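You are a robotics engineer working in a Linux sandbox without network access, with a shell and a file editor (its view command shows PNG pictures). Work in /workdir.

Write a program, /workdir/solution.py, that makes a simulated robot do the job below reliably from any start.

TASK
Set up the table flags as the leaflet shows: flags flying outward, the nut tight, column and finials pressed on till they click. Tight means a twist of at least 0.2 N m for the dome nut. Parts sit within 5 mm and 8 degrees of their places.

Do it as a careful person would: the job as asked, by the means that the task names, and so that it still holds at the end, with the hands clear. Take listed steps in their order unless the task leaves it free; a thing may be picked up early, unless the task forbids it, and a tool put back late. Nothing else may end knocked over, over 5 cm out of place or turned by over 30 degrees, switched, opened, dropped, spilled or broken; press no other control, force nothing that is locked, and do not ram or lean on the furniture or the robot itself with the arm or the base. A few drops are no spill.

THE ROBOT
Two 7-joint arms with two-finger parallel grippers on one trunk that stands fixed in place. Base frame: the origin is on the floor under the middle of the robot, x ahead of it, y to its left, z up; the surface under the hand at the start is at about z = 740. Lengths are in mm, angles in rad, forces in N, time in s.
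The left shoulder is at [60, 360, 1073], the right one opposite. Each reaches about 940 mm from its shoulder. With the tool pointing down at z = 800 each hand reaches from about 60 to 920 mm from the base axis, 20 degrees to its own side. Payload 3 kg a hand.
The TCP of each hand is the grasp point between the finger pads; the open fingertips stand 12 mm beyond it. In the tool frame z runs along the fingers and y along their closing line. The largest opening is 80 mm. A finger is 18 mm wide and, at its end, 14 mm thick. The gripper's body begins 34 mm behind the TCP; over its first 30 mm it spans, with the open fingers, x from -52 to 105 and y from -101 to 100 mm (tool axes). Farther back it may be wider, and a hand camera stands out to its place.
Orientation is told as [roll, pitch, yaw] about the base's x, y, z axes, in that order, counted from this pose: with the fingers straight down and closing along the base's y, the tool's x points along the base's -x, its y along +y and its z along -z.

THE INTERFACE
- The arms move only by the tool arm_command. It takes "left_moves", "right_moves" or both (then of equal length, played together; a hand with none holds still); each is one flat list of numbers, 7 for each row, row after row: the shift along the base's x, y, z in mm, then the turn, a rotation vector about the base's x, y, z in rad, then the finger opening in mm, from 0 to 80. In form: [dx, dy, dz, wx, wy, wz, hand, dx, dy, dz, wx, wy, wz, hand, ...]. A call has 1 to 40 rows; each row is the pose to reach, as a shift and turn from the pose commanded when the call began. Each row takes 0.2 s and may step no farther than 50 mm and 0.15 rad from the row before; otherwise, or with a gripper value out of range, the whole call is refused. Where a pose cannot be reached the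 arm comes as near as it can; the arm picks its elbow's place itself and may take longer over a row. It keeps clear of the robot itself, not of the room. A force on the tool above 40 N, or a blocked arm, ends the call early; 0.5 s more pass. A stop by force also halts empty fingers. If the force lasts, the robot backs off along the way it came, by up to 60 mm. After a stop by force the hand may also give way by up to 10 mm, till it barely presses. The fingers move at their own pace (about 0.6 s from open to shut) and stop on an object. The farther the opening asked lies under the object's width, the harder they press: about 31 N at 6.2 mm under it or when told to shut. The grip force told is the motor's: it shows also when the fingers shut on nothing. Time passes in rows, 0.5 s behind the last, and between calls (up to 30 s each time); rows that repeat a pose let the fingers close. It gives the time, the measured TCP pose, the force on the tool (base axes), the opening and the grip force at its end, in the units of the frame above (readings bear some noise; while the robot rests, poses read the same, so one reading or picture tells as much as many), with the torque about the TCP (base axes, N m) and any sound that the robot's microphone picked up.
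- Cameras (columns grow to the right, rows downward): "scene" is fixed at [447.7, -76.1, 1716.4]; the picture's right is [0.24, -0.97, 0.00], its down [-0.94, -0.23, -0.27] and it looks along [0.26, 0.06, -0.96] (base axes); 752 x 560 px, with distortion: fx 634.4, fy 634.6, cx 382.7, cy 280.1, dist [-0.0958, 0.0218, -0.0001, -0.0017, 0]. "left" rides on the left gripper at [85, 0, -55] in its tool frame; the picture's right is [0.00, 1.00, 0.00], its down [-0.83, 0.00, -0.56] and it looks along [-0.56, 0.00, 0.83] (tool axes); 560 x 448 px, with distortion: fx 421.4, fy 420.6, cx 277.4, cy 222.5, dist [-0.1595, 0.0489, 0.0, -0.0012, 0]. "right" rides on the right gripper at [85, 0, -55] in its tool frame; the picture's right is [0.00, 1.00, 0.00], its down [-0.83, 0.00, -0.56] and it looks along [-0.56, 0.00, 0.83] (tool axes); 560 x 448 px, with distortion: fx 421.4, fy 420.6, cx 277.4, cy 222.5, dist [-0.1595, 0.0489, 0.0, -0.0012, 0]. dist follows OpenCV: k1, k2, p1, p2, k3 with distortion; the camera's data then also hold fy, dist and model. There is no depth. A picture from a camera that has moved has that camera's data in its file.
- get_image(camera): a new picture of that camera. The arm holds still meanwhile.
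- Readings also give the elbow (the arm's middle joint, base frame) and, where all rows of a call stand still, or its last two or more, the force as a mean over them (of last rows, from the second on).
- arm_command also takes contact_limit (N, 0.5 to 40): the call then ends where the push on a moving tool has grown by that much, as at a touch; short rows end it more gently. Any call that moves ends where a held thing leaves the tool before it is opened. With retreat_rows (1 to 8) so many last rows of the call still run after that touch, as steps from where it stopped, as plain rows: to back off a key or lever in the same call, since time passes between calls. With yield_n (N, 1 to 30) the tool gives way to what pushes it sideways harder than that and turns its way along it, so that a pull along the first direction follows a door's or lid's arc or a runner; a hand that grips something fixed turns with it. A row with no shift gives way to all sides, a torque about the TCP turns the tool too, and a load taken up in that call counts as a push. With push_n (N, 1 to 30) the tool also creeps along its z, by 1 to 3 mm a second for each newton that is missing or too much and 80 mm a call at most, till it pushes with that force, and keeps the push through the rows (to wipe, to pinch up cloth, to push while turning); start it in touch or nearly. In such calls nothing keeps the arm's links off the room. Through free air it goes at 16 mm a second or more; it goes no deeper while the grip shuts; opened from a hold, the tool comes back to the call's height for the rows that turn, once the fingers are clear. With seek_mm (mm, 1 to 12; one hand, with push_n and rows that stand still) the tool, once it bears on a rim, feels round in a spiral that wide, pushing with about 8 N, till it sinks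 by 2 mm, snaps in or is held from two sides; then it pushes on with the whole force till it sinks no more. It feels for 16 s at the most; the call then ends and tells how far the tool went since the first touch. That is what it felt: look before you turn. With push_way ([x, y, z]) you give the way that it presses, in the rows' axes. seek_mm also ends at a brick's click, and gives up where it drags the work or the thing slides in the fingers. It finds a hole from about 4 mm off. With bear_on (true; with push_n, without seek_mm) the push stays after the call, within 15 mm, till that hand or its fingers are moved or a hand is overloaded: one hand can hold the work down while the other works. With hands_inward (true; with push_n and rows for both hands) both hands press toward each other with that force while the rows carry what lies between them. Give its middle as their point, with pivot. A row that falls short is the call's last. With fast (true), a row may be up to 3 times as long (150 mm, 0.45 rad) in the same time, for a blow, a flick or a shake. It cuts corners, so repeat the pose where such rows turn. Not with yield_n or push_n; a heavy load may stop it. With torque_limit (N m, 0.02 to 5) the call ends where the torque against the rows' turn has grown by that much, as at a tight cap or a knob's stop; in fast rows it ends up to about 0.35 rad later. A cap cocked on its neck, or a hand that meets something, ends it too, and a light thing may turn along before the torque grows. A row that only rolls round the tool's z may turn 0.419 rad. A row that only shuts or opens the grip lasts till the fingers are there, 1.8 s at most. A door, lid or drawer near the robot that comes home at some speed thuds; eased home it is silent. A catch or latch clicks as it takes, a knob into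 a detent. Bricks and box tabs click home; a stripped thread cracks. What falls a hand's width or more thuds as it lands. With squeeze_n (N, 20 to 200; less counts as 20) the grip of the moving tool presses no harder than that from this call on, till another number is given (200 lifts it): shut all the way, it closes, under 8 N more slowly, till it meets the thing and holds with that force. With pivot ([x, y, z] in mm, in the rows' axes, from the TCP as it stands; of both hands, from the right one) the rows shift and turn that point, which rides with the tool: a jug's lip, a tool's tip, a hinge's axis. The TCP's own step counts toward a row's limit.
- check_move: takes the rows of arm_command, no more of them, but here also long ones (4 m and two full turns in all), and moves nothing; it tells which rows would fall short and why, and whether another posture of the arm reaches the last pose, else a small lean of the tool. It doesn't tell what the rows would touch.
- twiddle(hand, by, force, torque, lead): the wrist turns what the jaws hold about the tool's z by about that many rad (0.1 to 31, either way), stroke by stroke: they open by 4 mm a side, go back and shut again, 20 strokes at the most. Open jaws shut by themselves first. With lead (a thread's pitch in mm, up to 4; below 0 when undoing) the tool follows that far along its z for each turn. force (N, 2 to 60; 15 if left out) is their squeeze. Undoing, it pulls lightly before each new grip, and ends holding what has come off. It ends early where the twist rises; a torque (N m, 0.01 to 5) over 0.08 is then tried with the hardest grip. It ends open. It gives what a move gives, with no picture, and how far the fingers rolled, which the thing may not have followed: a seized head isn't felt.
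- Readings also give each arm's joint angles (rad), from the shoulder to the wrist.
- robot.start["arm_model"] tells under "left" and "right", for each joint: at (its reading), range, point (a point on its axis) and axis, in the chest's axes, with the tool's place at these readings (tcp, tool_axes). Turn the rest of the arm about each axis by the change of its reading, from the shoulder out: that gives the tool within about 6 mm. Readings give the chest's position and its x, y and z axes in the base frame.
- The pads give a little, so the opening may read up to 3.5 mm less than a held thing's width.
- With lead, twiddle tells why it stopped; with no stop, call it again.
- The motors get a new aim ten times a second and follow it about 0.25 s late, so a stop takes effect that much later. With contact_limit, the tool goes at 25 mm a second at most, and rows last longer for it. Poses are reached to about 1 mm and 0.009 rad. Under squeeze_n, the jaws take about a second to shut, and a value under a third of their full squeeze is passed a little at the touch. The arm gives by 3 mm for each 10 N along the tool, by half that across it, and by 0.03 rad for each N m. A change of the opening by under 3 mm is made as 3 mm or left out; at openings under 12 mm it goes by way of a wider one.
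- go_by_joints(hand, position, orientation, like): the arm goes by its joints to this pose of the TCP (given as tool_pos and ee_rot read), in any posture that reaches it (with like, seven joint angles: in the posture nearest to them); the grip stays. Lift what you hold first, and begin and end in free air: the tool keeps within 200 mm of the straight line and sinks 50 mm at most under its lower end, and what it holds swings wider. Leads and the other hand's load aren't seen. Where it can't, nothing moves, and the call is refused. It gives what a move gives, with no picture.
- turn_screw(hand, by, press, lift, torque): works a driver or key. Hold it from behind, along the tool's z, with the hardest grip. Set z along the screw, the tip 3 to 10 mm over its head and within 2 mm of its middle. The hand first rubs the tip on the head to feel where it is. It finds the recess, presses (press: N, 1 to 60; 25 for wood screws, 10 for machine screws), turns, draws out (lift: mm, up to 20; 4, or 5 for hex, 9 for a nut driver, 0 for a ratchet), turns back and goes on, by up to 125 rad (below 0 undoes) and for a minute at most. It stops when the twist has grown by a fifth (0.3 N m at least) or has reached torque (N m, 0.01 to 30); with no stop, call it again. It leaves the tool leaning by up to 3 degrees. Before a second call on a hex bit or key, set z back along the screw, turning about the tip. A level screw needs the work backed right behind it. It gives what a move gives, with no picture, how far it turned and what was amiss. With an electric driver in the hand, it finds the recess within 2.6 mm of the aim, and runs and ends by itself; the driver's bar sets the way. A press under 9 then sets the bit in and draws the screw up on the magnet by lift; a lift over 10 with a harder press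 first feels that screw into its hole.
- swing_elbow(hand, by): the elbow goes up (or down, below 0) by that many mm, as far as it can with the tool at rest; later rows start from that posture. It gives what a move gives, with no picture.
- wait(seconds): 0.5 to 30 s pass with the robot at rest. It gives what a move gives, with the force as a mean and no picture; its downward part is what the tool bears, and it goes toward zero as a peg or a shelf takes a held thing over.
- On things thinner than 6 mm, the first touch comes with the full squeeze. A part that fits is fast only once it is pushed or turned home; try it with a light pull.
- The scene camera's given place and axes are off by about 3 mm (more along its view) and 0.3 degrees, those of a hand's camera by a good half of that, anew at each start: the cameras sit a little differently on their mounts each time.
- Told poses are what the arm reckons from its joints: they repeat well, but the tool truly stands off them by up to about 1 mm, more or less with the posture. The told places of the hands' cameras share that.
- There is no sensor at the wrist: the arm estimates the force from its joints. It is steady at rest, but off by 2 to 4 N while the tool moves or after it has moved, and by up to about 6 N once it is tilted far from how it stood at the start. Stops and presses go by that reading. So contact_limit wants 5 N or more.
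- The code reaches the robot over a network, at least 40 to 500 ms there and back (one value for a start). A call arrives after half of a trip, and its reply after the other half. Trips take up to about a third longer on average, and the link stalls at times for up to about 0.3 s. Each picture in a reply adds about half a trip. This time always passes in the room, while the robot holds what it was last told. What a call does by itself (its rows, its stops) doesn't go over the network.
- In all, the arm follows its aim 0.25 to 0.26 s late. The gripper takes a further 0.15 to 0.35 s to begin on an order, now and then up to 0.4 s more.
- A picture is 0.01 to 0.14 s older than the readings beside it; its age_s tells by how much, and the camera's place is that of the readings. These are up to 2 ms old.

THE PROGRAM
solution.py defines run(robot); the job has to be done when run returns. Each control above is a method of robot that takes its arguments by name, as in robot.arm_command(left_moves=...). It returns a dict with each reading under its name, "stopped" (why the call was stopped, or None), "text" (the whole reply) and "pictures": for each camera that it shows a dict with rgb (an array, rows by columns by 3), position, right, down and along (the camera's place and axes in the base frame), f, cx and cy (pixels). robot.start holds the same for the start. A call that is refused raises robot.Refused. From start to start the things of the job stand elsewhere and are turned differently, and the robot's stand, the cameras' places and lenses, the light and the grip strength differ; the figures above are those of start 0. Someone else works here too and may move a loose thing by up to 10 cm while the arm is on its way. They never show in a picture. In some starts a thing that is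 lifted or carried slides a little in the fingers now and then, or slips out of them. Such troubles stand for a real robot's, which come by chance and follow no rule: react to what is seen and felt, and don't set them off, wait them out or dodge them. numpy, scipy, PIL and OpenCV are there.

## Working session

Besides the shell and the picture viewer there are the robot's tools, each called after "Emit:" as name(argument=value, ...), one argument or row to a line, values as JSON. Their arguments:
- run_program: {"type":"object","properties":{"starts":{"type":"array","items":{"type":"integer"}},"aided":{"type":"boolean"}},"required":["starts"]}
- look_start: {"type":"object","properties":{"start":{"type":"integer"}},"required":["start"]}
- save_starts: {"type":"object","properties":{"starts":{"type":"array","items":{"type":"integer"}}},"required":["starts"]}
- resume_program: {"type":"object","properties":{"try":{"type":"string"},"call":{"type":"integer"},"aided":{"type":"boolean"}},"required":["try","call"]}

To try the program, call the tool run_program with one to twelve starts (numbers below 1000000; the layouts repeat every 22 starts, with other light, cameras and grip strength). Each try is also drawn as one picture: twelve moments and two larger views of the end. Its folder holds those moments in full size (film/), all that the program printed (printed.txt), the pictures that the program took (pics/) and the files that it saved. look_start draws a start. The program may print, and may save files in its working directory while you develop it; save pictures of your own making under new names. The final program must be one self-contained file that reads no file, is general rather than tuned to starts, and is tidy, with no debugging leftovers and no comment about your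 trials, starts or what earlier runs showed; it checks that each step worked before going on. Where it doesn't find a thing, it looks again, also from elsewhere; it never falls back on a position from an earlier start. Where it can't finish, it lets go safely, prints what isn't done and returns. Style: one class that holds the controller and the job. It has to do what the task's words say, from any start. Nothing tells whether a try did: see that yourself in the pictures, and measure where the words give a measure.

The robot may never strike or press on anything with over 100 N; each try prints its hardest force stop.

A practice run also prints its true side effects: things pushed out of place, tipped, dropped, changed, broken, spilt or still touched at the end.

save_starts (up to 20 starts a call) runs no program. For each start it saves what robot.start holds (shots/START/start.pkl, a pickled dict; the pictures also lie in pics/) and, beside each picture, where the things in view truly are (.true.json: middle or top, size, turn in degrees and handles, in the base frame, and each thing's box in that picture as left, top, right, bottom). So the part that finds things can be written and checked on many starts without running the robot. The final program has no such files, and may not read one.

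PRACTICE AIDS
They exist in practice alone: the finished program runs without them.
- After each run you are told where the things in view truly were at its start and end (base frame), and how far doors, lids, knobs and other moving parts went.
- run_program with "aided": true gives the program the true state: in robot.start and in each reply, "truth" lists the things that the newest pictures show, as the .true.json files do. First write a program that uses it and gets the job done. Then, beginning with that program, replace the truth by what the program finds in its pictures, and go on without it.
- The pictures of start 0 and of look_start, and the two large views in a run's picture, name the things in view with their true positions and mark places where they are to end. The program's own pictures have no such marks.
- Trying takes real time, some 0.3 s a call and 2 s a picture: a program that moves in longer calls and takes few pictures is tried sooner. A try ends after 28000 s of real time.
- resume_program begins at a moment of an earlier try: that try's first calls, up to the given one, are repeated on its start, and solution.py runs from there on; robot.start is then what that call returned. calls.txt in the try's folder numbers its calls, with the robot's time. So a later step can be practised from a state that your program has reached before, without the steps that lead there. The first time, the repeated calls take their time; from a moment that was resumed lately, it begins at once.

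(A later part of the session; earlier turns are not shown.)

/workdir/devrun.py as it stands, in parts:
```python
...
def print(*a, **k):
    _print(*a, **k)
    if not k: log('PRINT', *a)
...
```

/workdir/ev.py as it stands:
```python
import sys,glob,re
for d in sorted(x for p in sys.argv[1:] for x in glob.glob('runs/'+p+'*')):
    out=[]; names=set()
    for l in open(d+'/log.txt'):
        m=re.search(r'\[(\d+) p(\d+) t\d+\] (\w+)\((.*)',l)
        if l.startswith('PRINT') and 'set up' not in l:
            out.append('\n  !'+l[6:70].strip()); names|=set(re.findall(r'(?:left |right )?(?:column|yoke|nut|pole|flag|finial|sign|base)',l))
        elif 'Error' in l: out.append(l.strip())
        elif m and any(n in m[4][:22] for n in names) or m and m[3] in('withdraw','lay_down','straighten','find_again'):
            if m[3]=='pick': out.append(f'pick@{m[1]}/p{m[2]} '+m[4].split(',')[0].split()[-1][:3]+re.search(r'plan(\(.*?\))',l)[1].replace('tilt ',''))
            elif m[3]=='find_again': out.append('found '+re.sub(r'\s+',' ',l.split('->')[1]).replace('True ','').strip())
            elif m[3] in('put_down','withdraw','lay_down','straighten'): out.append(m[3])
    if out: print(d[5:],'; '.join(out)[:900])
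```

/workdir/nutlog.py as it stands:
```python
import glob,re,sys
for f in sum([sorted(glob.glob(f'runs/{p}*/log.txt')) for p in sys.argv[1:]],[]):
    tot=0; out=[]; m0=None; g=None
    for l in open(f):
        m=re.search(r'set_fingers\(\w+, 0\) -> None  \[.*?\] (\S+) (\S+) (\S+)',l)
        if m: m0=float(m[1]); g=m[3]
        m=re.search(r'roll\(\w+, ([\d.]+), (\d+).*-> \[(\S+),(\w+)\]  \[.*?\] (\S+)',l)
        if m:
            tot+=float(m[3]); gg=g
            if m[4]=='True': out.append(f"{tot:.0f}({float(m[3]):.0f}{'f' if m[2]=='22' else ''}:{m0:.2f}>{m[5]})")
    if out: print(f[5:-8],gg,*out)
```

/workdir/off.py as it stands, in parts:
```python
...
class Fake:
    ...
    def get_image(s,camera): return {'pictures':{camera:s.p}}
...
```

Emit:
run_program(
  starts=[201,203,205,207,208,211,126,112],
  aided=true,
)

```text
start 201: the program ran to its end; ended at 1009 s after 459 calls; force stops 0; side effects: none; picture: runs/038_start201/film.png
truly, at the start (base frame, mm): flag stand base middle [818.0, 111.0, 756.0], turned -21.0 degrees; two socket yoke middle [913.0, 304.0, 760.0], turned -103.0 degrees; flag pole middle [822.0, 359.0, 847.0], turned -58.0 degrees; blue flag middle [748.0, 373.0, 789.0], turned 123.0 degrees; flag pole middle [782.0, -36.0, 847.0], turned -81.0 degrees; red flag middle [736.0, -92.0, 789.0], turned -81.0 degrees; welcome sign middle [711.0, 344.0, 770.0], turned -57.0 degrees; square column middle [621.0, 205.0, 773.0], turned -58.0 degrees; dome nut middle [610.0, 88.0, 750.0], turned 108.0 degrees; spear finial middle [675.0, 188.0, 755.0], turned -56.0 degrees; spear finial middle [614.0, 160.0, 755.0], turned -168.0 degrees; flag holder middle [740.0, -86.0, 763.0], turned -81.0 degrees
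truly, at the end (base frame, mm): flag stand base middle [742.0, 132.0, 756.0], turned -125.0 degrees; two socket yoke middle [752.0, 124.0, 824.0], turned -125.0 degrees; flag pole middle [790.0, 178.0, 902.0], turned -63.0 degrees; blue flag middle [825.0, 230.0, 930.0], turned 56.0 degrees; flag pole middle [714.0, 71.0, 902.0], turned -125.0 degrees; red flag middle [678.0, 20.0, 930.0], turned -125.0 degrees; welcome sign middle [714.0, 151.0, 776.0], turned -125.0 degrees; square column middle [752.0, 125.0, 791.0], turned -35.0 degrees; dome nut middle [752.0, 125.0, 825.0], turned -10.0 degrees; spear finial middle [803.0, 196.0, 998.0], turned -11.0 degrees; spear finial middle [702.0, 53.0, 998.0], turned 112.0 degrees
The table flags are set up.

start 203: the program ran to its end; ended at 2209 s after 832 calls; force stops 0; side effects: none; picture: runs/038_start203/film.png
truly, at the start (base frame, mm): flag stand base middle [776.0, -31.0, 756.0], turned -180.0 degrees; two socket yoke middle [590.0, 121.0, 760.0], turned 112.0 degrees; flag pole middle [798.0, 145.0, 847.0], turned -87.0 degrees; blue flag middle [741.0, 194.0, 789.0], turned 93.0 degrees; flag pole middle [797.0, -208.0, 847.0], turned -77.0 degrees; red flag middle [755.0, -267.0, 789.0], turned -77.0 degrees; welcome sign middle [694.0, 187.0, 770.0], turned -87.0 degrees; square column middle [893.0, 91.0, 773.0], turned 139.0 degrees; dome nut middle [603.0, -136.0, 750.0], turned 81.0 degrees; spear finial middle [899.0, 149.0, 755.0], turned 69.0 degrees; spear finial middle [541.0, -108.0, 755.0], turned 7.0 degrees; flag holder middle [759.0, -261.0, 763.0], turned -77.0 degrees; flag holder middle [746.0, 190.0, 763.0], turned -87.0 degrees
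truly, at the end (base frame, mm): flag stand base middle [665.0, -58.0, 756.0], turned -89.0 degrees; two socket yoke middle [676.0, -58.0, 824.0], turned 91.0 degrees; flag pole middle [675.0, 8.0, 902.0], turned -90.0 degrees; blue flag middle [673.0, 70.0, 930.0], turned 92.0 degrees; flag pole middle [678.0, -123.0, 902.0], turned -90.0 degrees; red flag middle [678.0, -186.0, 930.0], turned -90.0 degrees; welcome sign middle [631.0, -59.0, 776.0], turned -89.0 degrees; square column middle [677.0, -58.0, 791.0], turned -89.0 degrees; dome nut middle [677.0, -58.0, 825.0], turned 124.0 degrees; spear finial middle [675.0, 30.0, 998.0], turned -81.0 degrees; spear finial middle [679.0, -145.0, 998.0], turned 60.0 degrees
the left arm fell short
the left finial slipped out of the fingers
the hand touched something on its way to the left finial
the hand touched something on its way to the left finial
the hand touched something on its way to the left finial
the hand touched something on its way to the left finial
the fingers missed the left finial
The table flags are set up.

start 205: the program ran to its end; ended at 1425 s after 619 calls; force stops 0; side effects: none; picture: runs/038_start205/film.png
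truly, at the start (base frame, mm): flag stand base middle [727.0, 16.0, 756.0], turned -90.0 degrees; two socket yoke middle [587.0, 58.0, 760.0], turned -30.0 degrees; flag pole middle [769.0, 209.0, 847.0], turned -97.0 degrees; blue flag middle [721.0, 267.0, 789.0], turned 83.0 degrees; flag pole middle [823.0, -144.0, 847.0], turned -73.0 degrees; red flag middle [785.0, -205.0, 789.0], turned -73.0 degrees; welcome sign middle [674.0, 268.0, 770.0], turned -97.0 degrees; square column middle [669.0, 379.0, 773.0], turned 56.0 degrees; dome nut middle [825.0, 45.0, 750.0], turned 99.0 degrees; spear finial middle [584.0, 151.0, 755.0], turned 6.0 degrees; spear finial middle [634.0, -254.0, 755.0], turned -140.0 degrees; flag holder middle [725.0, 262.0, 763.0], turned -97.0 degrees; flag holder middle [788.0, -199.0, 763.0], turned -73.0 degrees; grooved post middle [775.0, 581.0, 834.0], turned -90.0 degrees
truly, at the end (base frame, mm): flag stand base middle [636.0, 75.0, 756.0], turned -137.0 degrees; two socket yoke middle [644.0, 66.0, 824.0], turned -138.0 degrees; flag pole middle [693.0, 110.0, 902.0], turned -155.0 degrees; blue flag middle [738.0, 153.0, 930.0], turned 43.0 degrees; flag pole middle [595.0, 22.0, 902.0], turned -139.0 degrees; red flag middle [548.0, -18.0, 930.0], turned -140.0 degrees; welcome sign middle [613.0, 100.0, 776.0], turned -138.0 degrees; square column middle [644.0, 66.0, 791.0], turned -47.0 degrees; dome nut middle [644.0, 66.0, 825.0], turned 125.0 degrees; spear finial middle [709.0, 125.0, 998.0], turned -81.0 degrees; spear finial middle [579.0, 8.0, 998.0], turned -49.0 degrees
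the right finial slipped out of the fingers
The table flags are set up.

start 207: the program ran to its end; ended at 1227 s after 544 calls; force stops 0; side effects: none; picture: runs/038_start207/film.png
truly, at the start (base frame, mm): flag stand base middle [815.0, -4.0, 756.0], turned -172.0 degrees; two socket yoke middle [676.0, -46.0, 760.0], turned 96.0 degrees; flag pole middle [806.0, 156.0, 847.0], turned -84.0 degrees; blue flag middle [747.0, 202.0, 789.0], turned 96.0 degrees; flag pole middle [796.0, -177.0, 847.0], turned -65.0 degrees; red flag middle [767.0, -243.0, 789.0], turned -65.0 degrees; welcome sign middle [701.0, 193.0, 770.0], turned -84.0 degrees; square column middle [614.0, -119.0, 773.0], turned -94.0 degrees; dome nut middle [599.0, -59.0, 750.0], turned 8.0 degrees; spear finial middle [639.0, 51.0, 755.0], turned 141.0 degrees; spear finial middle [646.0, -234.0, 755.0], turned -101.0 degrees; flag holder middle [753.0, 198.0, 763.0], turned -84.0 degrees; flag holder middle [770.0, -237.0, 763.0], turned -65.0 degrees
truly, at the end (base frame, mm): flag stand base middle [721.0, -4.0, 756.0], turned -121.0 degrees; two socket yoke middle [731.0, -10.0, 824.0], turned 59.0 degrees; flag pole middle [765.0, 46.0, 902.0], turned -75.0 degrees; blue flag middle [796.0, 100.0, 930.0], turned 60.0 degrees; flag pole middle [697.0, -66.0, 902.0], turned -75.0 degrees; red flag middle [666.0, -121.0, 930.0], turned -120.0 degrees; welcome sign middle [691.0, 12.0, 776.0], turned -121.0 degrees; square column middle [731.0, -10.0, 791.0], turned -121.0 degrees; dome nut middle [731.0, -10.0, 825.0], turned 28.0 degrees; spear finial middle [776.0, 65.0, 998.0], turned 160.0 degrees; spear finial middle [686.0, -85.0, 998.0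], turned -99.0 degrees
the sign slipped out of the fingers
The table flags are set up.

start 208: the program ran to its end; ended at 903 s after 453 calls; force stops 0; side effects: none; picture: runs/038_start208/film.png
truly, at the start (base frame, mm): flag stand base middle [783.0, 95.0, 756.0], turned -55.0 degrees; two socket yoke middle [578.0, -57.0, 760.0], turned -94.0 degrees; flag pole middle [792.0, 244.0, 847.0], turned -110.0 degrees; blue flag middle [759.0, 311.0, 789.0], turned 70.0 degrees; flag pole middle [761.0, -66.0, 847.0], turned -65.0 degrees; red flag middle [732.0, -132.0, 789.0], turned -65.0 degrees; welcome sign middle [714.0, 323.0, 770.0], turned -110.0 degrees; square column middle [608.0, 345.0, 773.0], turned -141.0 degrees; dome nut middle [637.0, 155.0, 750.0], turned 128.0 degrees; spear finial middle [559.0, 34.0, 755.0], turned -23.0 degrees; spear finial middle [625.0, 64.0, 755.0], turned 85.0 degrees; flag holder middle [762.0, 305.0, 763.0], turned -110.0 degrees; grooved post middle [775.0, 631.0, 834.0], turned -90.0 degrees; thumb nut middle [655.0, 630.0, 748.0], turned 180.0 degrees; flag holder middle [735.0, -126.0, 763.0], turned -65.0 degrees; grooved post middle [775.0, 696.0, 834.0], turned -90.0 degrees
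truly, at the end (base frame, mm): flag stand base middle [721.0, 93.0, 756.0], turned -94.0 degrees; two socket yoke middle [733.0, 92.0, 824.0], turned -94.0 degrees; flag pole middle [738.0, 157.0, 902.0], turned -110.0 degrees; blue flag middle [741.0, 220.0, 930.0], turned 88.0 degrees; flag pole middle [728.0, 27.0, 902.0], turned -78.0 degrees; red flag middle [723.0, -35.0, 930.0], turned -94.0 degrees; welcome sign middle [687.0, 95.0, 776.0], turned -94.0 degrees; square column middle [733.0, 92.0, 791.0], turned 176.0 degrees; dome nut middle [733.0, 92.0, 825.0], turned 35.0 degrees; spear finial middle [726.0, 5.0, 999.0], turned 2.0 degrees; spear finial middle [740.0, 179.0, 998.0], turned 34.0 degrees
The table flags are set up.

start 211: the program ran to its end; ended at 1457 s after 625 calls; force stops 0; side effects: none; picture: runs/038_start211/film.png
truly, at the start (base frame, mm): flag stand base middle [746.0, 42.0, 756.0], turned 112.0 degrees; two socket yoke middle [566.0, 126.0, 760.0], turned -66.0 degrees; flag pole middle [794.0, 216.0, 847.0], turned -100.0 degrees; blue flag middle [749.0, 276.0, 789.0], turned 80.0 degrees; flag pole middle [816.0, -124.0, 847.0], turned -90.0 degrees; red flag middle [762.0, -171.0, 789.0], turned -90.0 degrees; welcome sign middle [702.0, 279.0, 770.0], turned -100.0 degrees; square column middle [604.0, 333.0, 773.0], turned -26.0 degrees; dome nut middle [862.0, 135.0, 750.0], turned -55.0 degrees; spear finial middle [639.0, 239.0, 755.0], turned -85.0 degrees; spear finial middle [618.0, -274.0, 755.0], turned -174.0 degrees; flag holder middle [767.0, -167.0, 763.0], turned -90.0 degrees; flag holder middle [753.0, 271.0, 763.0], turned -100.0 degrees
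truly, at the end (base frame, mm): flag stand base middle [666.0, 21.0, 756.0], turned -115.0 degrees; two socket yoke middle [676.0, 16.0, 824.0], turned -115.0 degrees; flag pole middle [704.0, 75.0, 902.0], turned -117.0 degrees; blue flag middle [727.0, 134.0, 930.0], turned 69.0 degrees; flag pole middle [648.0, -43.0, 902.0], turned -114.0 degrees; red flag middle [624.0, -101.0, 930.0], turned -113.0 degrees; welcome sign middle [635.0, 36.0, 776.0], turned -114.0 degrees; square column middle [676.0, 16.0, 791.0], turned -114.0 degrees; dome nut middle [676.0, 16.0, 825.0], turned -1.0 degrees; spear finial middle [714.0, 95.0, 998.0], turned -70.0 degrees; spear finial middle [639.0, -63.0, 998.0], turned 31.0 degrees
the right finial slipped out of the fingers
The table flags are set up.

start 126: the program ran to its end; ended at 1323 s after 579 calls; force stops 0; side effects: none; picture: runs/038_start126/film.png
truly, at the start (base frame, mm): flag stand base middle [765.0, 42.0, 756.0], turned -26.0 degrees; two socket yoke middle [601.0, 162.0, 760.0], turned 103.0 degrees; flag pole middle [832.0, 230.0, 847.0], turned -72.0 degrees; blue flag middle [764.0, 262.0, 789.0], turned 108.0 degrees; flag pole middle [774.0, -120.0, 847.0], turned -85.0 degrees; red flag middle [724.0, -172.0, 789.0], turned -85.0 degrees; welcome sign middle [721.0, 243.0, 770.0], turned -72.0 degrees; square column middle [546.0, 110.0, 773.0], turned 75.0 degrees; dome nut middle [559.0, -270.0, 750.0], turned -89.0 degrees; spear finial middle [742.0, 387.0, 755.0], turned -32.0 degrees; spear finial middle [863.0, -143.0, 755.0], turned -46.0 degrees; flag holder middle [729.0, -167.0, 763.0], turned -85.0 degrees; flag holder middle [770.0, 259.0, 763.0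], turned -72.0 degrees
truly, at the end (base frame, mm): flag stand base middle [727.0, 71.0, 756.0], turned -133.0 degrees; two socket yoke middle [736.0, 63.0, 824.0], turned -133.0 degrees; flag pole middle [780.0, 111.0, 902.0], turned -87.0 degrees; blue flag middle [821.0, 159.0, 930.0], turned 50.0 degrees; flag pole middle [691.0, 15.0, 902.0], turned -87.0 degrees; red flag middle [648.0, -31.0, 930.0], turned -134.0 degrees; welcome sign middle [702.0, 93.0, 776.0], turned -132.0 degrees; square column middle [736.0, 63.0, 791.0], turned 48.0 degrees; dome nut middle [736.0, 63.0, 825.0], turned -79.0 degrees; spear finial middle [795.0, 127.0, 998.0], turned -56.0 degrees; spear finial middle [677.0, -2.0, 998.0], turned 153.0 degrees
the left finial slipped out of the fingers
The table flags are set up.

start 112: the program ran to its end; ended at 1682 s after 616 calls; force stops 0; side effects: none; picture: runs/038_start112/film.png
truly, at the start (base frame, mm): flag stand base middle [774.0, -83.0, 756.0], turned 19.0 degrees; two socket yoke middle [622.0, -8.0, 760.0], turned -95.0 degrees; flag pole middle [836.0, 132.0, 847.0], turned -51.0 degrees; blue flag middle [761.0, 138.0, 789.0], turned 129.0 degrees; flag pole middle [826.0, -284.0, 847.0], turned -110.0 degrees; red flag middle [759.0, -310.0, 789.0], turned -110.0 degrees; welcome sign middle [727.0, 105.0, 770.0], turned -51.0 degrees; square column middle [606.0, 107.0, 773.0], turned 114.0 degrees; dome nut middle [635.0, -332.0, 750.0], turned -26.0 degrees; spear finial middle [581.0, -41.0, 755.0], turned -129.0 degrees; spear finial middle [585.0, -172.0, 755.0], turned -164.0 degrees; flag holder middle [767.0, 138.0, 763.0], turned -51.0 degrees; flag holder middle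 [765.0, -307.0, 763.0], turned -110.0 degrees
truly, at the end (base frame, mm): flag stand base middle [730.0, -78.0, 756.0], turned -101.0 degrees; two socket yoke middle [742.0, -80.0, 824.0], turned -101.0 degrees; flag pole middle [755.0, -16.0, 902.0], turned -27.0 degrees; blue flag middle [766.0, 46.0, 930.0], turned 80.0 degrees; flag pole middle [729.0, -144.0, 902.0], turned -118.0 degrees; red flag middle [718.0, -206.0, 930.0], turned -101.0 degrees; welcome sign middle [697.0, -72.0, 776.0], turned -101.0 degrees; square column middle [742.0, -80.0, 791.0], turned 79.0 degrees; dome nut middle [742.0, -80.0, 825.0], turned 17.0 degrees; spear finial middle [759.0, 6.0, 998.0], turned -163.0 degrees; spear finial middle [725.0, -166.0, 998.0], turned -126.0 degrees
the nut is not where it was
the right flag slipped out of the fingers
The table flags are set up.
```

```bash
cd /workdir; tail -n +22 v/d5.txt | cut -c1-110; sed -i "s/in('withdraw','lay_down','straighten','find_again')/in('withdraw','lay_down','straighten','find_again','make_room')/; s/in('put_down','withdraw'/in('make_room','put_down','withdraw'/" ev.py; python3 ev.py 038; python3 nutlog.py 038
```

```text
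ok  275 left finial 333s g7 ROOM[-87. -90.]15 lfin:L66/54>599,270 lfin:L5/100 lfin:R16/0g3.0 rfin:R8/10
ok  276 right finial 31s g7 ROOM[-27.  30.]15 rfin:R6/90 rfin:L11/0g6.0 rfin:R8/10
ok  297 left finial 25s g16 ROOM[27.  0.]-15 lfin:L16/90>615,181 lfin:L1/90 lfin:R11/0g6.0 lfin:L6/0 rfin:R3/0
ok  300 sign 162s g7 ROOM[27. 30.]-15 sig:L9/90>615,132 sig:R6/90 sig:L33/10
BAD 303 column 1s g30 FAIL no hand can move the column
ok  320 left finial 26s g16 ROOM[-6.  2.]-30 lfin:L11/110>659,120 lfin:L0/90 lfin:R11/0g6.0 lfin:L9/20 rfin:L9
ok  321 left finial 27s g16 ROOM[27.  0.]-15 lfin:L9/100>676,105 lfin:L19/95 lfin:R10/0g6.2 lfin:L7/0 rfin:L12
BAD 323 right finial 59s g16 ROOM[-8.  4.]-45 rfin:L8/80 FAIL the left arm has no free way
ok  332 nut 96s g18 ROOM[ 3. 30.]15 nut:L13/90>637,37 nut:L11/90 nut:R19/0g1.0 nut:R4/0
ok  344 right finial 54s g7 ROOM[-24.  32.]30 rfin:R15/90>641,-146 rfin:R7/90 rfin:L11/0g6.0 rfin:R7/10
ok  345 right finial 439s g14 ROOM[ -3. -60.]-15 rfin:R64/140>555,31 rfin:L1/90 rfin:R19/0g2.0
BAD 360 left flag 8s g30 FAIL no hand can move the left flag
ok  386 left finial 35s g16 ROOM[ 0. 30.]-0 lfin:L13/90>589,-41 lfin:R0/90 lfin:L11/0g6.0 lfin:L8/0 rfin:R4/0
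ok  389 right finial 61s g7 ROOM[-22.  34.]45 rfin:R5/90>676,-180 rfin:R2/90 rfin:L11/0g6.0 rfin:R8/10
ok  390 sign 150s g7 ROOM[30. 60.]0 sig:R15/90>648,30 sig:L6/90 sig:R34/10
BAD 400 left pole 84s g30 FAIL no hand can move the left pole
ok  433 sign 78s g7 ROOM[27. 30.]-15 sig:L5/90>643,88 sig:L5/90 sig:R35/10
BAD 434 right finial 278s g4 lfin:R9/20 FAIL no hand can move the right finial
ok  454 sign 181s g7 ROOM[24. 32.]-30 sig:R3/90>587,43 sig:L7/90 sig:R34/10
BAD 471 left flag 6s g30 FAIL no hand can move the left flag
038_start112 make_room; 
  !the nut is not where it was; found 37.6s nut s=0.39 err [-0.8 1.1 -0. ] -0.1; pick@172/p43 nut(right,3.3,0); 
  !the right flag slipped out of the fingers; found 75.7s right flag s=0.86 err [-0.1 0.3 -0.8] -0.3; make_room; found 69.6s right flag s=0.99 err [-0.8 0.6 -0.6] -0.2; pick@454/p92 fla(right,59.6,90); put_down; pick@468/p95 fla(left,6.0,90); pick@479/p97 fla(right,19.4,0); withdraw
038_start126 make_room; 
  !the left finial slipped out of the fingers; found 35.2s left finial s=0.68 err [ 0.3 1.1 -0.4] 0.2; pick@430/p80 fin(left,10.2,90); put_down; pick@445/p83 fin(right,35.3,105); pick@459/p85 fin(left,19.2,20); withdraw
038_start201 make_room
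038_start203 
  !the left arm fell short; make_room; 
  !the left finial slipped out of the fingers; found 26.4s left finial s=0.51 err [-1.1 -0.6 -0.4] 0.2; pick@480/p83 fin(left,79.5,120); 
  !the hand touched something on its way to the left finial; found 35.3s left finial s=0.46 err [-1.3 -0.4 -0.4] 0.2; pick@517/p94 fin(left,102.0,120); 
  !the hand touched something on its way to the left finial; found 31.7s left finial s=0.48 err [-1.2 -0.5 -0.4] -0.1; pick@551/p105 fin(left,121.9,120); 
  !the hand touched something on its way to the left finial; found 27.2s left finial s=0.53 err [-1.1 -0.5 -0.4] 0.2; pick@586/p116 fin(left,141.8,120); 
  !the hand touched something on its way to the left finial; found 44.9s left finial s=0.46 err [-1.2 -0.7 -0.4] -0.0; pick@622/p127 fin(left,157.8,120); 
  !the fingers missed the left finial; found 28.3s left finial s=0.73 err [-1.1 -0.1 -0.4] 0.0; pick@665
038_start205 make_room; 
  !the right finial slipped out of the fingers; found 53.5s right finial s=0.54 err [ 0.4 0. -0.4] -0.1; make_room; found 30.9s right finial s=0.72 err [ 0.5 0.1 -0.4] -0.3; pick@520/p97 fin(right,24.6,110); put_down; pick@535/p100 fin(right,17.2,105); pick@546/p102 fin(left,12.7,0); withdraw
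038_start207 make_room; 
  !the sign slipped out of the fingers; found 46.8s sign s=0.90 err [-0.8 -0.6 -0. ] 0.2; pick@487/p87 sig(left,5.4,90); pick@497/p89 sig(right,38.2,10); withdraw
038_start208 make_room
038_start211 
  !the right finial slipped out of the fingers; found 25.6s right finial s=0.63 err [ 0.2 0.2 -0.4] -0.1; make_room; found 22.7s right finial s=0.75 err [-2.6 -0.4 -0.4] -0.2; pick@463/p84 fin(right,29.9,90); put_down; pick@482/p87 fin(left,15.3,90); pick@497/p89 fin(right,18.5,0); withdraw; make_room; straighten
038_start112 26.5 1749(221f:-0.16>0.04) 2101(15:-0.11>0.02) 2214(54:0.05>-0.13) 2238(24:0.05>0.04) 2258(20:-0.01>0.08) 2280(22:0.02>-0.17) 2286(6:-0.11>-0.23)
038_start126 20.7 2194(44:0.02>-0.09) 2220(26:0.07>-0.03) 2237(18:-0.04>-0.26) 2300(3:-0.10>-0.08) 2381(22:-0.03>-0.04)
038_start201 26.3 1678(198f:-0.17>-0.01) 2168(18:-0.09>0.04) 2173(5:-0.20>-0.03) 2200(27:0.05>0.0) 2220(20:-0.05>0.1) 2239(19:0.02>-0.12)
038_start203 30.6 2204(54:-0.03>-0.21) 2207(2:-0.13>-0.17) 2216(10:0.03>-0.12) 2237(21:-0.05>-0.11) 2258(21:-0.01>-0.16)
038_start205 27.4 2332(2:-0.09>-0.27) 2335(3:-0.18>-0.11) 2338(3:0.05>-0.04) 2353(15:0.09>0.01) 2355(2:-0.12>-0.13)
038_start207 44.2 2177(40:-0.03>-0.25) 2220(43:0.24>-0.14) 2222(2:-0.06>-0.18) 2225(2:-0.04>-0.33) 2225(0:-0.10>-0.13)
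038_start208 24.8 2178(27:-0.05>-0.23) 2263(26:0.07>0.08) 2265(2:-0.19>-0.24) 2267(2:-0.01>-0.06) 2290(22:0.04>-0.1)
038_start211 23.2 2199(49:-0.04>-0.18) 2322(3:-0.06>-0.03) 2342(21:0.05>0.07) 2363(20:-0.04>-0.11) 2381(18:-0.12>-0.14)
```

```bash
cd /workdir; grep -n "roll(\|let_go" runs/038_start126/log.txt | cut -c1-150 | sed -n 22,42p; grep -B7 -A3 "fell short" runs/038_start203/log.txt | cut -c1-220
```

```text
160:    [161 p25 t373] roll(right, 60, 3, 0.17) -> [43.77,True]  [-0.2, -1.0, 0.3] -0.09 25.0 21.1 [721.9  39.4 830.1]
162:    [163 p25 t379] roll(right, -20) -> [-20.40,False]  [0.1, 1.5, 0.5] 0.13 33.9 0.1 [721.7  39.9 830.4]
165:    [166 p25 t383] roll(right, 60, 3, 0.17) -> [25.61,True]  [0.6, 0.1, 1.0] -0.03 25.0 21.1 [721.7  38.5 829.6]
167:    [168 p25 t388] roll(right, -20) -> [-20.28,False]  [1.0, -0.5, 0.3] -0.11 33.9 0.1 [721.6  38.2 829.6]
170:    [171 p25 t391] roll(right, 60, 3, 0.17) -> [17.76,True]  [0.9, 0.3, 0.1] -0.26 25.0 20.9 [722.3  38.9 829.5]
172:    [173 p25 t396] roll(right, -20) -> [-20.28,False]  [0.1, 0.7, -0.2] -0.07 33.9 0.1 [721.7  38.8 829.8]
174:    [176 p25 t399] roll(right, 60, 3, 0.17) -> [59.47,False]  [-0.5, 0.6, -1.0] 0.33 25.3 21.5 [723.1  38.8 830.3]
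176:    [178 p25 t407] roll(right, -20) -> [-20.23,False]  [0.4, -0.5, 0.7] 0.11 33.3 0.0 [722.8  38.9 830. ]
179:    [181 p25 t411] roll(right, 60, 3, 0.17) -> [2.81,True]  [-0.1, 0.1, 0.4] -0.08 25.3 20.9 [722.4  38.5 829.2]
181:    [183 p25 t413] roll(right, -20) -> [-20.40,False]  [1.3, 0.5, 0.6] 0.1 33.3 0.1 [722.2  38.2 829.2]
183:    [186 p25 t416] roll(right, 60, 3, 0.17) -> [59.70,False]  [1.2, -2.6, 0.9] 0.24 25.0 21.0 [722.6  38.5 830.6]
185:    [188 p25 t424] roll(right, -20) -> [-20.28,False]  [2.0, 1.1, 0.5] -0.03 33.9 0.0 [722.3  39.4 830.3]
188:    [191 p25 t428] roll(right, 60, 3, 0.17) -> [22.00,True]  [-0.9, -0.7, -1.3] -0.04 25.0 20.8 [722.   38.3 829.9]
189:[192 p25 t431] let_go(right, 41, [722.   38.3 871.9]/-174)
220:[224 p32 t498] let_go(left, 22, [ 765.1  112.9 1011.4]/164)
246:[249 p38 t546] let_go(right, 22, [ 673.7  -35.7 1012.6]/-153)
261:[267 p41 t601] let_go(right, 29, [ 587.3 -220.2  797.7]/-165)
287:[292 p47 t654] let_go(left, 28, [ 767.4  114.8 1011.5]/38)
314:[318 p53 t711] let_go(right, 28, [ 671.7  -38.2 1011.7]/-143)
330:[336 p57 t752] let_go(left, 33.50, [ 735.3   63.9 1040.7]/178)
366:[381 p67 t879] let_go(left, 29, [645.2 239.4 800.1]/165)
    [35 p9 t119] feel(left, [879.1  89.4 826.4]/4, 10, 4) -> False  [-2.6, -0.8, 2.5] -0.03 36.0 0.1 [879.2  89.4 826.4]
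    [37 p10 t120] refresh(column, [rec,rec]) -> True  column s=0.59 err [-0.6 -0.8  0. ] -0.2
    [37 p10 t120] feel(left, [887.4  89.9 808.2]/4, 10, 4) -> False  [-1.3, 1.4, 2.5] -0.02 36.0 0.1 [887.9  90.  809. ]
    [38 p10 t123] set_fingers(left, 0) -> None  [-1.7, 0.3, 0.5] 0.13 4.8 30.2 [887.9  90.  809.2]
    [39 p10 t125] feel(left, [887.9  90.  821.2]/4, 20, 3) -> False  [-1.6, 0.3, 0.7] -0.13 4.8 29.9 [887.9  89.9 820.7]
[40 p10 t126] put_down(left, column, [675. 330. 740.]/-45)
   ! 42 ['left hand out of reach, approached as far as the arm can: row 4 (row 4: the arm is stretched; short by 9.0 mm and 0.035 rad)']
PRINT the left arm fell short
[42 p10 t131] look_at_stand()
[42 p10 t131] views_of([775.6 -31.2 754.4], 216.00, [base])
    [50 p12 t160] locate(base, [rec,rec]) -> True 1.7s base s=0.65 err [-0.2 -0.2  0. ] 0.4
```

```bash
cd /workdir; grep  "roll(.*True" runs/038_start207/log.txt | cut -c1-150 | head -2; cat > solution.py <<'E'
import numpy as np
def run(robot):
    h='right' if robot.start['right_gripper_force']>10 else 'left'
    y0=robot.start[h+'_ee_rot'][2]
    def show(r,tag):
        t=[x for x in robot.get_image(camera=h)['truth'] if x['name']=='dome nut']
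        print(f"{tag}{-np.degrees(r[h+'_ee_rot'][2]-y0)%360:.1f}:{t[0]['yaw'] if t else None}:{r[h+'_moment'][2]:.2f}",end=' ')
    def step(a,**k):
        n=int(abs(a)/3.01)+1
        rows=[[0,0,0,0,0,-np.radians(a)*min(1,(i+1)/n),0] for i in range(n+(0 if k else 3))]
        show(robot.arm_command(**{h+'_moves':sum(rows,[])},**k),'S' if k else '')
    for a in [20,10]+[3]*16: step(a)
    print()
    for a in [-1.5]*8+[-3]*4: step(a)
    print()
    step(60,torque_limit=.3); step(0)
E
```

```text
    [179 p28 t401] roll(right, 60, 3, 0.17) -> [40.34,True]  [0.1, -0.2, -1.7] -0.25 24.6 43.9 [722.1 -42.2 830.3]
    [184 p28 t411] roll(right, 60, 3, 0.17) -> [42.91,True]  [-1.2, 0.6, -1.2] -0.14 24.6 43.7 [722.2 -42.1 829.3]
```

Emit:
resume_program(
  try="038_start126",
  call=161,
  aided=true,
)

```text
start 126: the program ran to its end; ended at 432 s after 64 calls; force stops 0; side effects: flag nut is still touched; picture: runs/039_start126/film.png
truly, at the start (base frame, mm): flag stand base middle [765.0, 42.0, 756.0], turned -26.0 degrees; two socket yoke middle [601.0, 162.0, 760.0], turned 103.0 degrees; flag pole middle [832.0, 230.0, 847.0], turned -72.0 degrees; blue flag middle [764.0, 262.0, 789.0], turned 108.0 degrees; flag pole middle [774.0, -120.0, 847.0], turned -85.0 degrees; red flag middle [724.0, -172.0, 789.0], turned -85.0 degrees; welcome sign middle [721.0, 243.0, 770.0], turned -72.0 degrees; square column middle [546.0, 110.0, 773.0], turned 75.0 degrees; dome nut middle [559.0, -270.0, 750.0], turned -89.0 degrees; spear finial middle [742.0, 387.0, 755.0], turned -32.0 degrees; spear finial middle [863.0, -143.0, 755.0], turned -46.0 degrees; flag holder middle [729.0, -167.0, 763.0], turned -85.0 degrees; flag holder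 middle [770.0, 259.0, 763.0], turned -72.0 degrees
truly, at the end (base frame, mm): flag stand base middle [710.0, 45.0, 756.0], turned -120.0 degrees; two socket yoke middle [720.0, 39.0, 824.0], turned -120.0 degrees; flag pole middle [832.0, 230.0, 847.0], turned -72.0 degrees; blue flag middle [764.0, 262.0, 789.0], turned 108.0 degrees; flag pole middle [774.0, -120.0, 847.0], turned -85.0 degrees; red flag middle [724.0, -172.0, 789.0], turned -85.0 degrees; welcome sign middle [721.0, 243.0, 770.0], turned -72.0 degrees; square column middle [720.0, 39.0, 791.0], turned 60.0 degrees; dome nut middle [720.0, 39.0, 825.0], turned -65.0 degrees; spear finial middle [742.0, 387.0, 755.0], turned -32.0 degrees; spear finial middle [863.0, -143.0, 755.0], turned -46.0 degrees; flag holder middle [729.0, -167.0, 763.0], turned -85.0 degrees; flag holder middle [770.0, 259.0, 763.0], turned -72.0 degrees; leaflet middle [1042.0, 72.0, 873.0], turned -88.0 degrees
19.5:-38.0:-0.02 29.4:-47.0:-0.02 32.3:-50.0:0.10 35.4:-53.0:0.02 38.2:-55.0:0.07 41.1:-58.0:0.17 44.4:-60.0:0.12 47.3:-63.0:0.24 50.1:-64.0:0.04 53.2:-65.0:0.30 56.3:-65.0:0.16 59.1:-65.0:0.02 62.3:-65.0:0.10 65.3:-65.0:0.03 68.2:-65.0:0.11 71.6:-65.0:0.05 74.6:-65.0:0.04 77.5:-65.0:0.15 
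76.3:-65.0:-0.16 74.8:-63.0:-0.10 73.5:-62.0:-0.14 71.8:-60.0:-0.21 70.4:-59.0:-0.19 68.9:-58.0:-0.16 67.4:-56.0:-0.02 65.8:-55.0:0.02 62.6:-51.0:-0.02 59.7:-48.0:-0.12 56.8:-46.0:-0.06 53.8:-43.0:-0.08 
S79.1:-65.0:-0.15 79.0:-65.0:-0.13
```

```bash
cd /workdir; cat > solution.py <<'E'
import numpy as np
def run(robot):
    h='right' if robot.start['right_gripper_force']>10 else 'left'
    def yaw():
        t={x['name']:x['yaw'] for x in robot.get_image(camera=h)['truth']}
        return round((t['square column']-t['dome nut'])%360)
    def step(a,per=3.01,w=0,**k):
        n=int(abs(a)/per)+1
        return robot.arm_command(**{h+'_moves':sum([[0,0,0,0,0,-np.radians(a)*(i+1)/n,w] for i in range(n)],[])},**k)
    print('start',yaw()); step(50); top=yaw(); print('top',top); R={}
    for rep in range(4):
        step(-32); step(rep*.7)
        for i in range(12):
            a=step(3)[h+'_moment'][2]; b=step(0,w=33)[h+'_moment'][2]; R.setdefault(yaw(),[]).append(round(a-b,2)); step(0)
    for k in sorted(R): print(k,R[k],end='; ')
    print()
    step(100,22); print('fast',yaw())
    r=robot.twiddle(hand=h,by=2,torque=.3,lead=1); print('twiddle',yaw(),[l[:300] for l in r['text'].splitlines() if not l.startswith(('left','right','chest'))])
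E
```

```text
(no output)
```

Emit:
resume_program(
  try="038_start207",
  call=180,
  aided=true,
)

```text
start 207: the program ran to its end; ended at 638 s after 207 calls; force stops 0; side effects: none; picture: runs/040_start207/film.png
truly, at the start (base frame, mm): flag stand base middle [815.0, -4.0, 756.0], turned -172.0 degrees; two socket yoke middle [676.0, -46.0, 760.0], turned 96.0 degrees; flag pole middle [806.0, 156.0, 847.0], turned -84.0 degrees; blue flag middle [747.0, 202.0, 789.0], turned 96.0 degrees; flag pole middle [796.0, -177.0, 847.0], turned -65.0 degrees; red flag middle [767.0, -243.0, 789.0], turned -65.0 degrees; welcome sign middle [701.0, 193.0, 770.0], turned -84.0 degrees; square column middle [614.0, -119.0, 773.0], turned -94.0 degrees; dome nut middle [599.0, -59.0, 750.0], turned 8.0 degrees; spear finial middle [639.0, 51.0, 755.0], turned 141.0 degrees; spear finial middle [646.0, -234.0, 755.0], turned -101.0 degrees; flag holder middle [753.0, 198.0, 763.0], turned -84.0 degrees; flag holder middle [770.0, -237.0, 763.0], turned -65.0 degrees
truly, at the end (base frame, mm): flag stand base middle [709.0, -33.0, 756.0], turned -122.0 degrees; two socket yoke middle [720.0, -39.0, 824.0], turned 58.0 degrees; flag pole middle [806.0, 156.0, 847.0], turned -84.0 degrees; blue flag middle [747.0, 202.0, 789.0], turned 96.0 degrees; flag pole middle [796.0, -177.0, 847.0], turned -65.0 degrees; red flag middle [767.0, -243.0, 789.0], turned -65.0 degrees; welcome sign middle [701.0, 193.0, 770.0], turned -84.0 degrees; square column middle [720.0, -40.0, 791.0], turned -121.0 degrees; dome nut middle [720.0, -40.0, 825.0], turned 18.0 degrees; spear finial middle [639.0, 51.0, 755.0], turned 141.0 degrees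; spear finial middle [646.0, -234.0, 755.0], turned -101.0 degrees; flag holder middle [770.0, -237.0, 763.0], turned -65.0 degrees; flag holder middle [753.0, 198.0, 763.0], turned -84.0 degrees; leaflet middle [1093.0, -80.0, 873.0], turned -97.0 degrees
start 194
top 216
188 [0.1]; 191 [0.09]; 192 [0.18]; 193 [0.18]; 194 [0.16]; 196 [0.2, 0.2]; 197 [0.28]; 198 [0.2]; 199 [0.34, 0.25]; 201 [0.01, 0.38]; 202 [0.33]; 203 [0.39, 0.04]; 204 [0.53]; 206 [0.35, 0.43, 0.33]; 208 [0.42, 0.48]; 209 [0.51]; 210 [0.34, 0.41]; 211 [0.6]; 212 [0.37, 0.53]; 213 [0.25, 0.21]; 214 [0.36, 0.63, 0.51, 0.45, 0.46]; 215 [0.36, 0.6, 0.46, 0.32, 0.23]; 216 [0.41, 0.38, 0.42, 0.28, 0.19, 0.11, 0.17, 0.34]; 
fast 220
twiddle 221 ['time: 637.3', 'fingers rolled: 2.007', 'strokes: 3']
```

Emit:
resume_program(
  try="038_start126",
  call=162,
  aided=true,
)

```text
start 126: the program ran to its end; ended at 608 s after 207 calls; force stops 0; side effects: none; picture: runs/041_start126/film.png
truly, at the start (base frame, mm): flag stand base middle [765.0, 42.0, 756.0], turned -26.0 degrees; two socket yoke middle [601.0, 162.0, 760.0], turned 103.0 degrees; flag pole middle [832.0, 230.0, 847.0], turned -72.0 degrees; blue flag middle [764.0, 262.0, 789.0], turned 108.0 degrees; flag pole middle [774.0, -120.0, 847.0], turned -85.0 degrees; red flag middle [724.0, -172.0, 789.0], turned -85.0 degrees; welcome sign middle [721.0, 243.0, 770.0], turned -72.0 degrees; square column middle [546.0, 110.0, 773.0], turned 75.0 degrees; dome nut middle [559.0, -270.0, 750.0], turned -89.0 degrees; spear finial middle [742.0, 387.0, 755.0], turned -32.0 degrees; spear finial middle [863.0, -143.0, 755.0], turned -46.0 degrees; flag holder middle [729.0, -167.0, 763.0], turned -85.0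 degrees; flag holder middle [770.0, 259.0, 763.0], turned -72.0 degrees
truly, at the end (base frame, mm): flag stand base middle [710.0, 45.0, 756.0], turned -122.0 degrees; two socket yoke middle [720.0, 39.0, 824.0], turned -122.0 degrees; flag pole middle [832.0, 230.0, 847.0], turned -72.0 degrees; blue flag middle [764.0, 262.0, 789.0], turned 108.0 degrees; flag pole middle [774.0, -120.0, 847.0], turned -85.0 degrees; red flag middle [724.0, -172.0, 789.0], turned -85.0 degrees; welcome sign middle [721.0, 243.0, 770.0], turned -72.0 degrees; square column middle [720.0, 39.0, 791.0], turned 58.0 degrees; dome nut middle [720.0, 39.0, 825.0], turned -71.0 degrees; spear finial middle [742.0, 387.0, 755.0], turned -32.0 degrees; spear finial middle [863.0, -143.0, 755.0], turned -46.0 degrees; flag holder middle [729.0, -167.0, 763.0], turned -85.0 degrees; flag holder middle [770.0, 259.0, 763.0], turned -72.0 degrees; leaflet middle [1042.0, 72.0, 873.0], turned -88.0 degrees
start 120
top 126
99 [0.0]; 102 [0.04]; 105 [0.04]; 107 [0.15]; 110 [0.13]; 112 [0.13]; 113 [0.16]; 115 [0.13, 0.16]; 116 [0.14]; 117 [0.16]; 118 [0.19, 0.18]; 119 [0.23]; 120 [0.22, 0.2, 0.25]; 121 [0.25]; 122 [0.26, 0.3]; 123 [0.22, 0.17]; 124 [0.28, 0.25, 0.17, 0.16, 0.16, 0.19, 0.05, 0.04, 0.25]; 125 [0.26, 0.2, 0.16, 0.17, 0.17, 0.09, 0.07, 0.01, 0.14, 0.27, 0.25]; 126 [0.27, 0.22, 0.18, 0.17, 0.19, 0.13]; 
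fast 128
twiddle 129 ['time: 607.5', 'fingers rolled: 1.763', 'strokes: 4', 'stopped: the twist at the wrist rose to the torque asked for']
```

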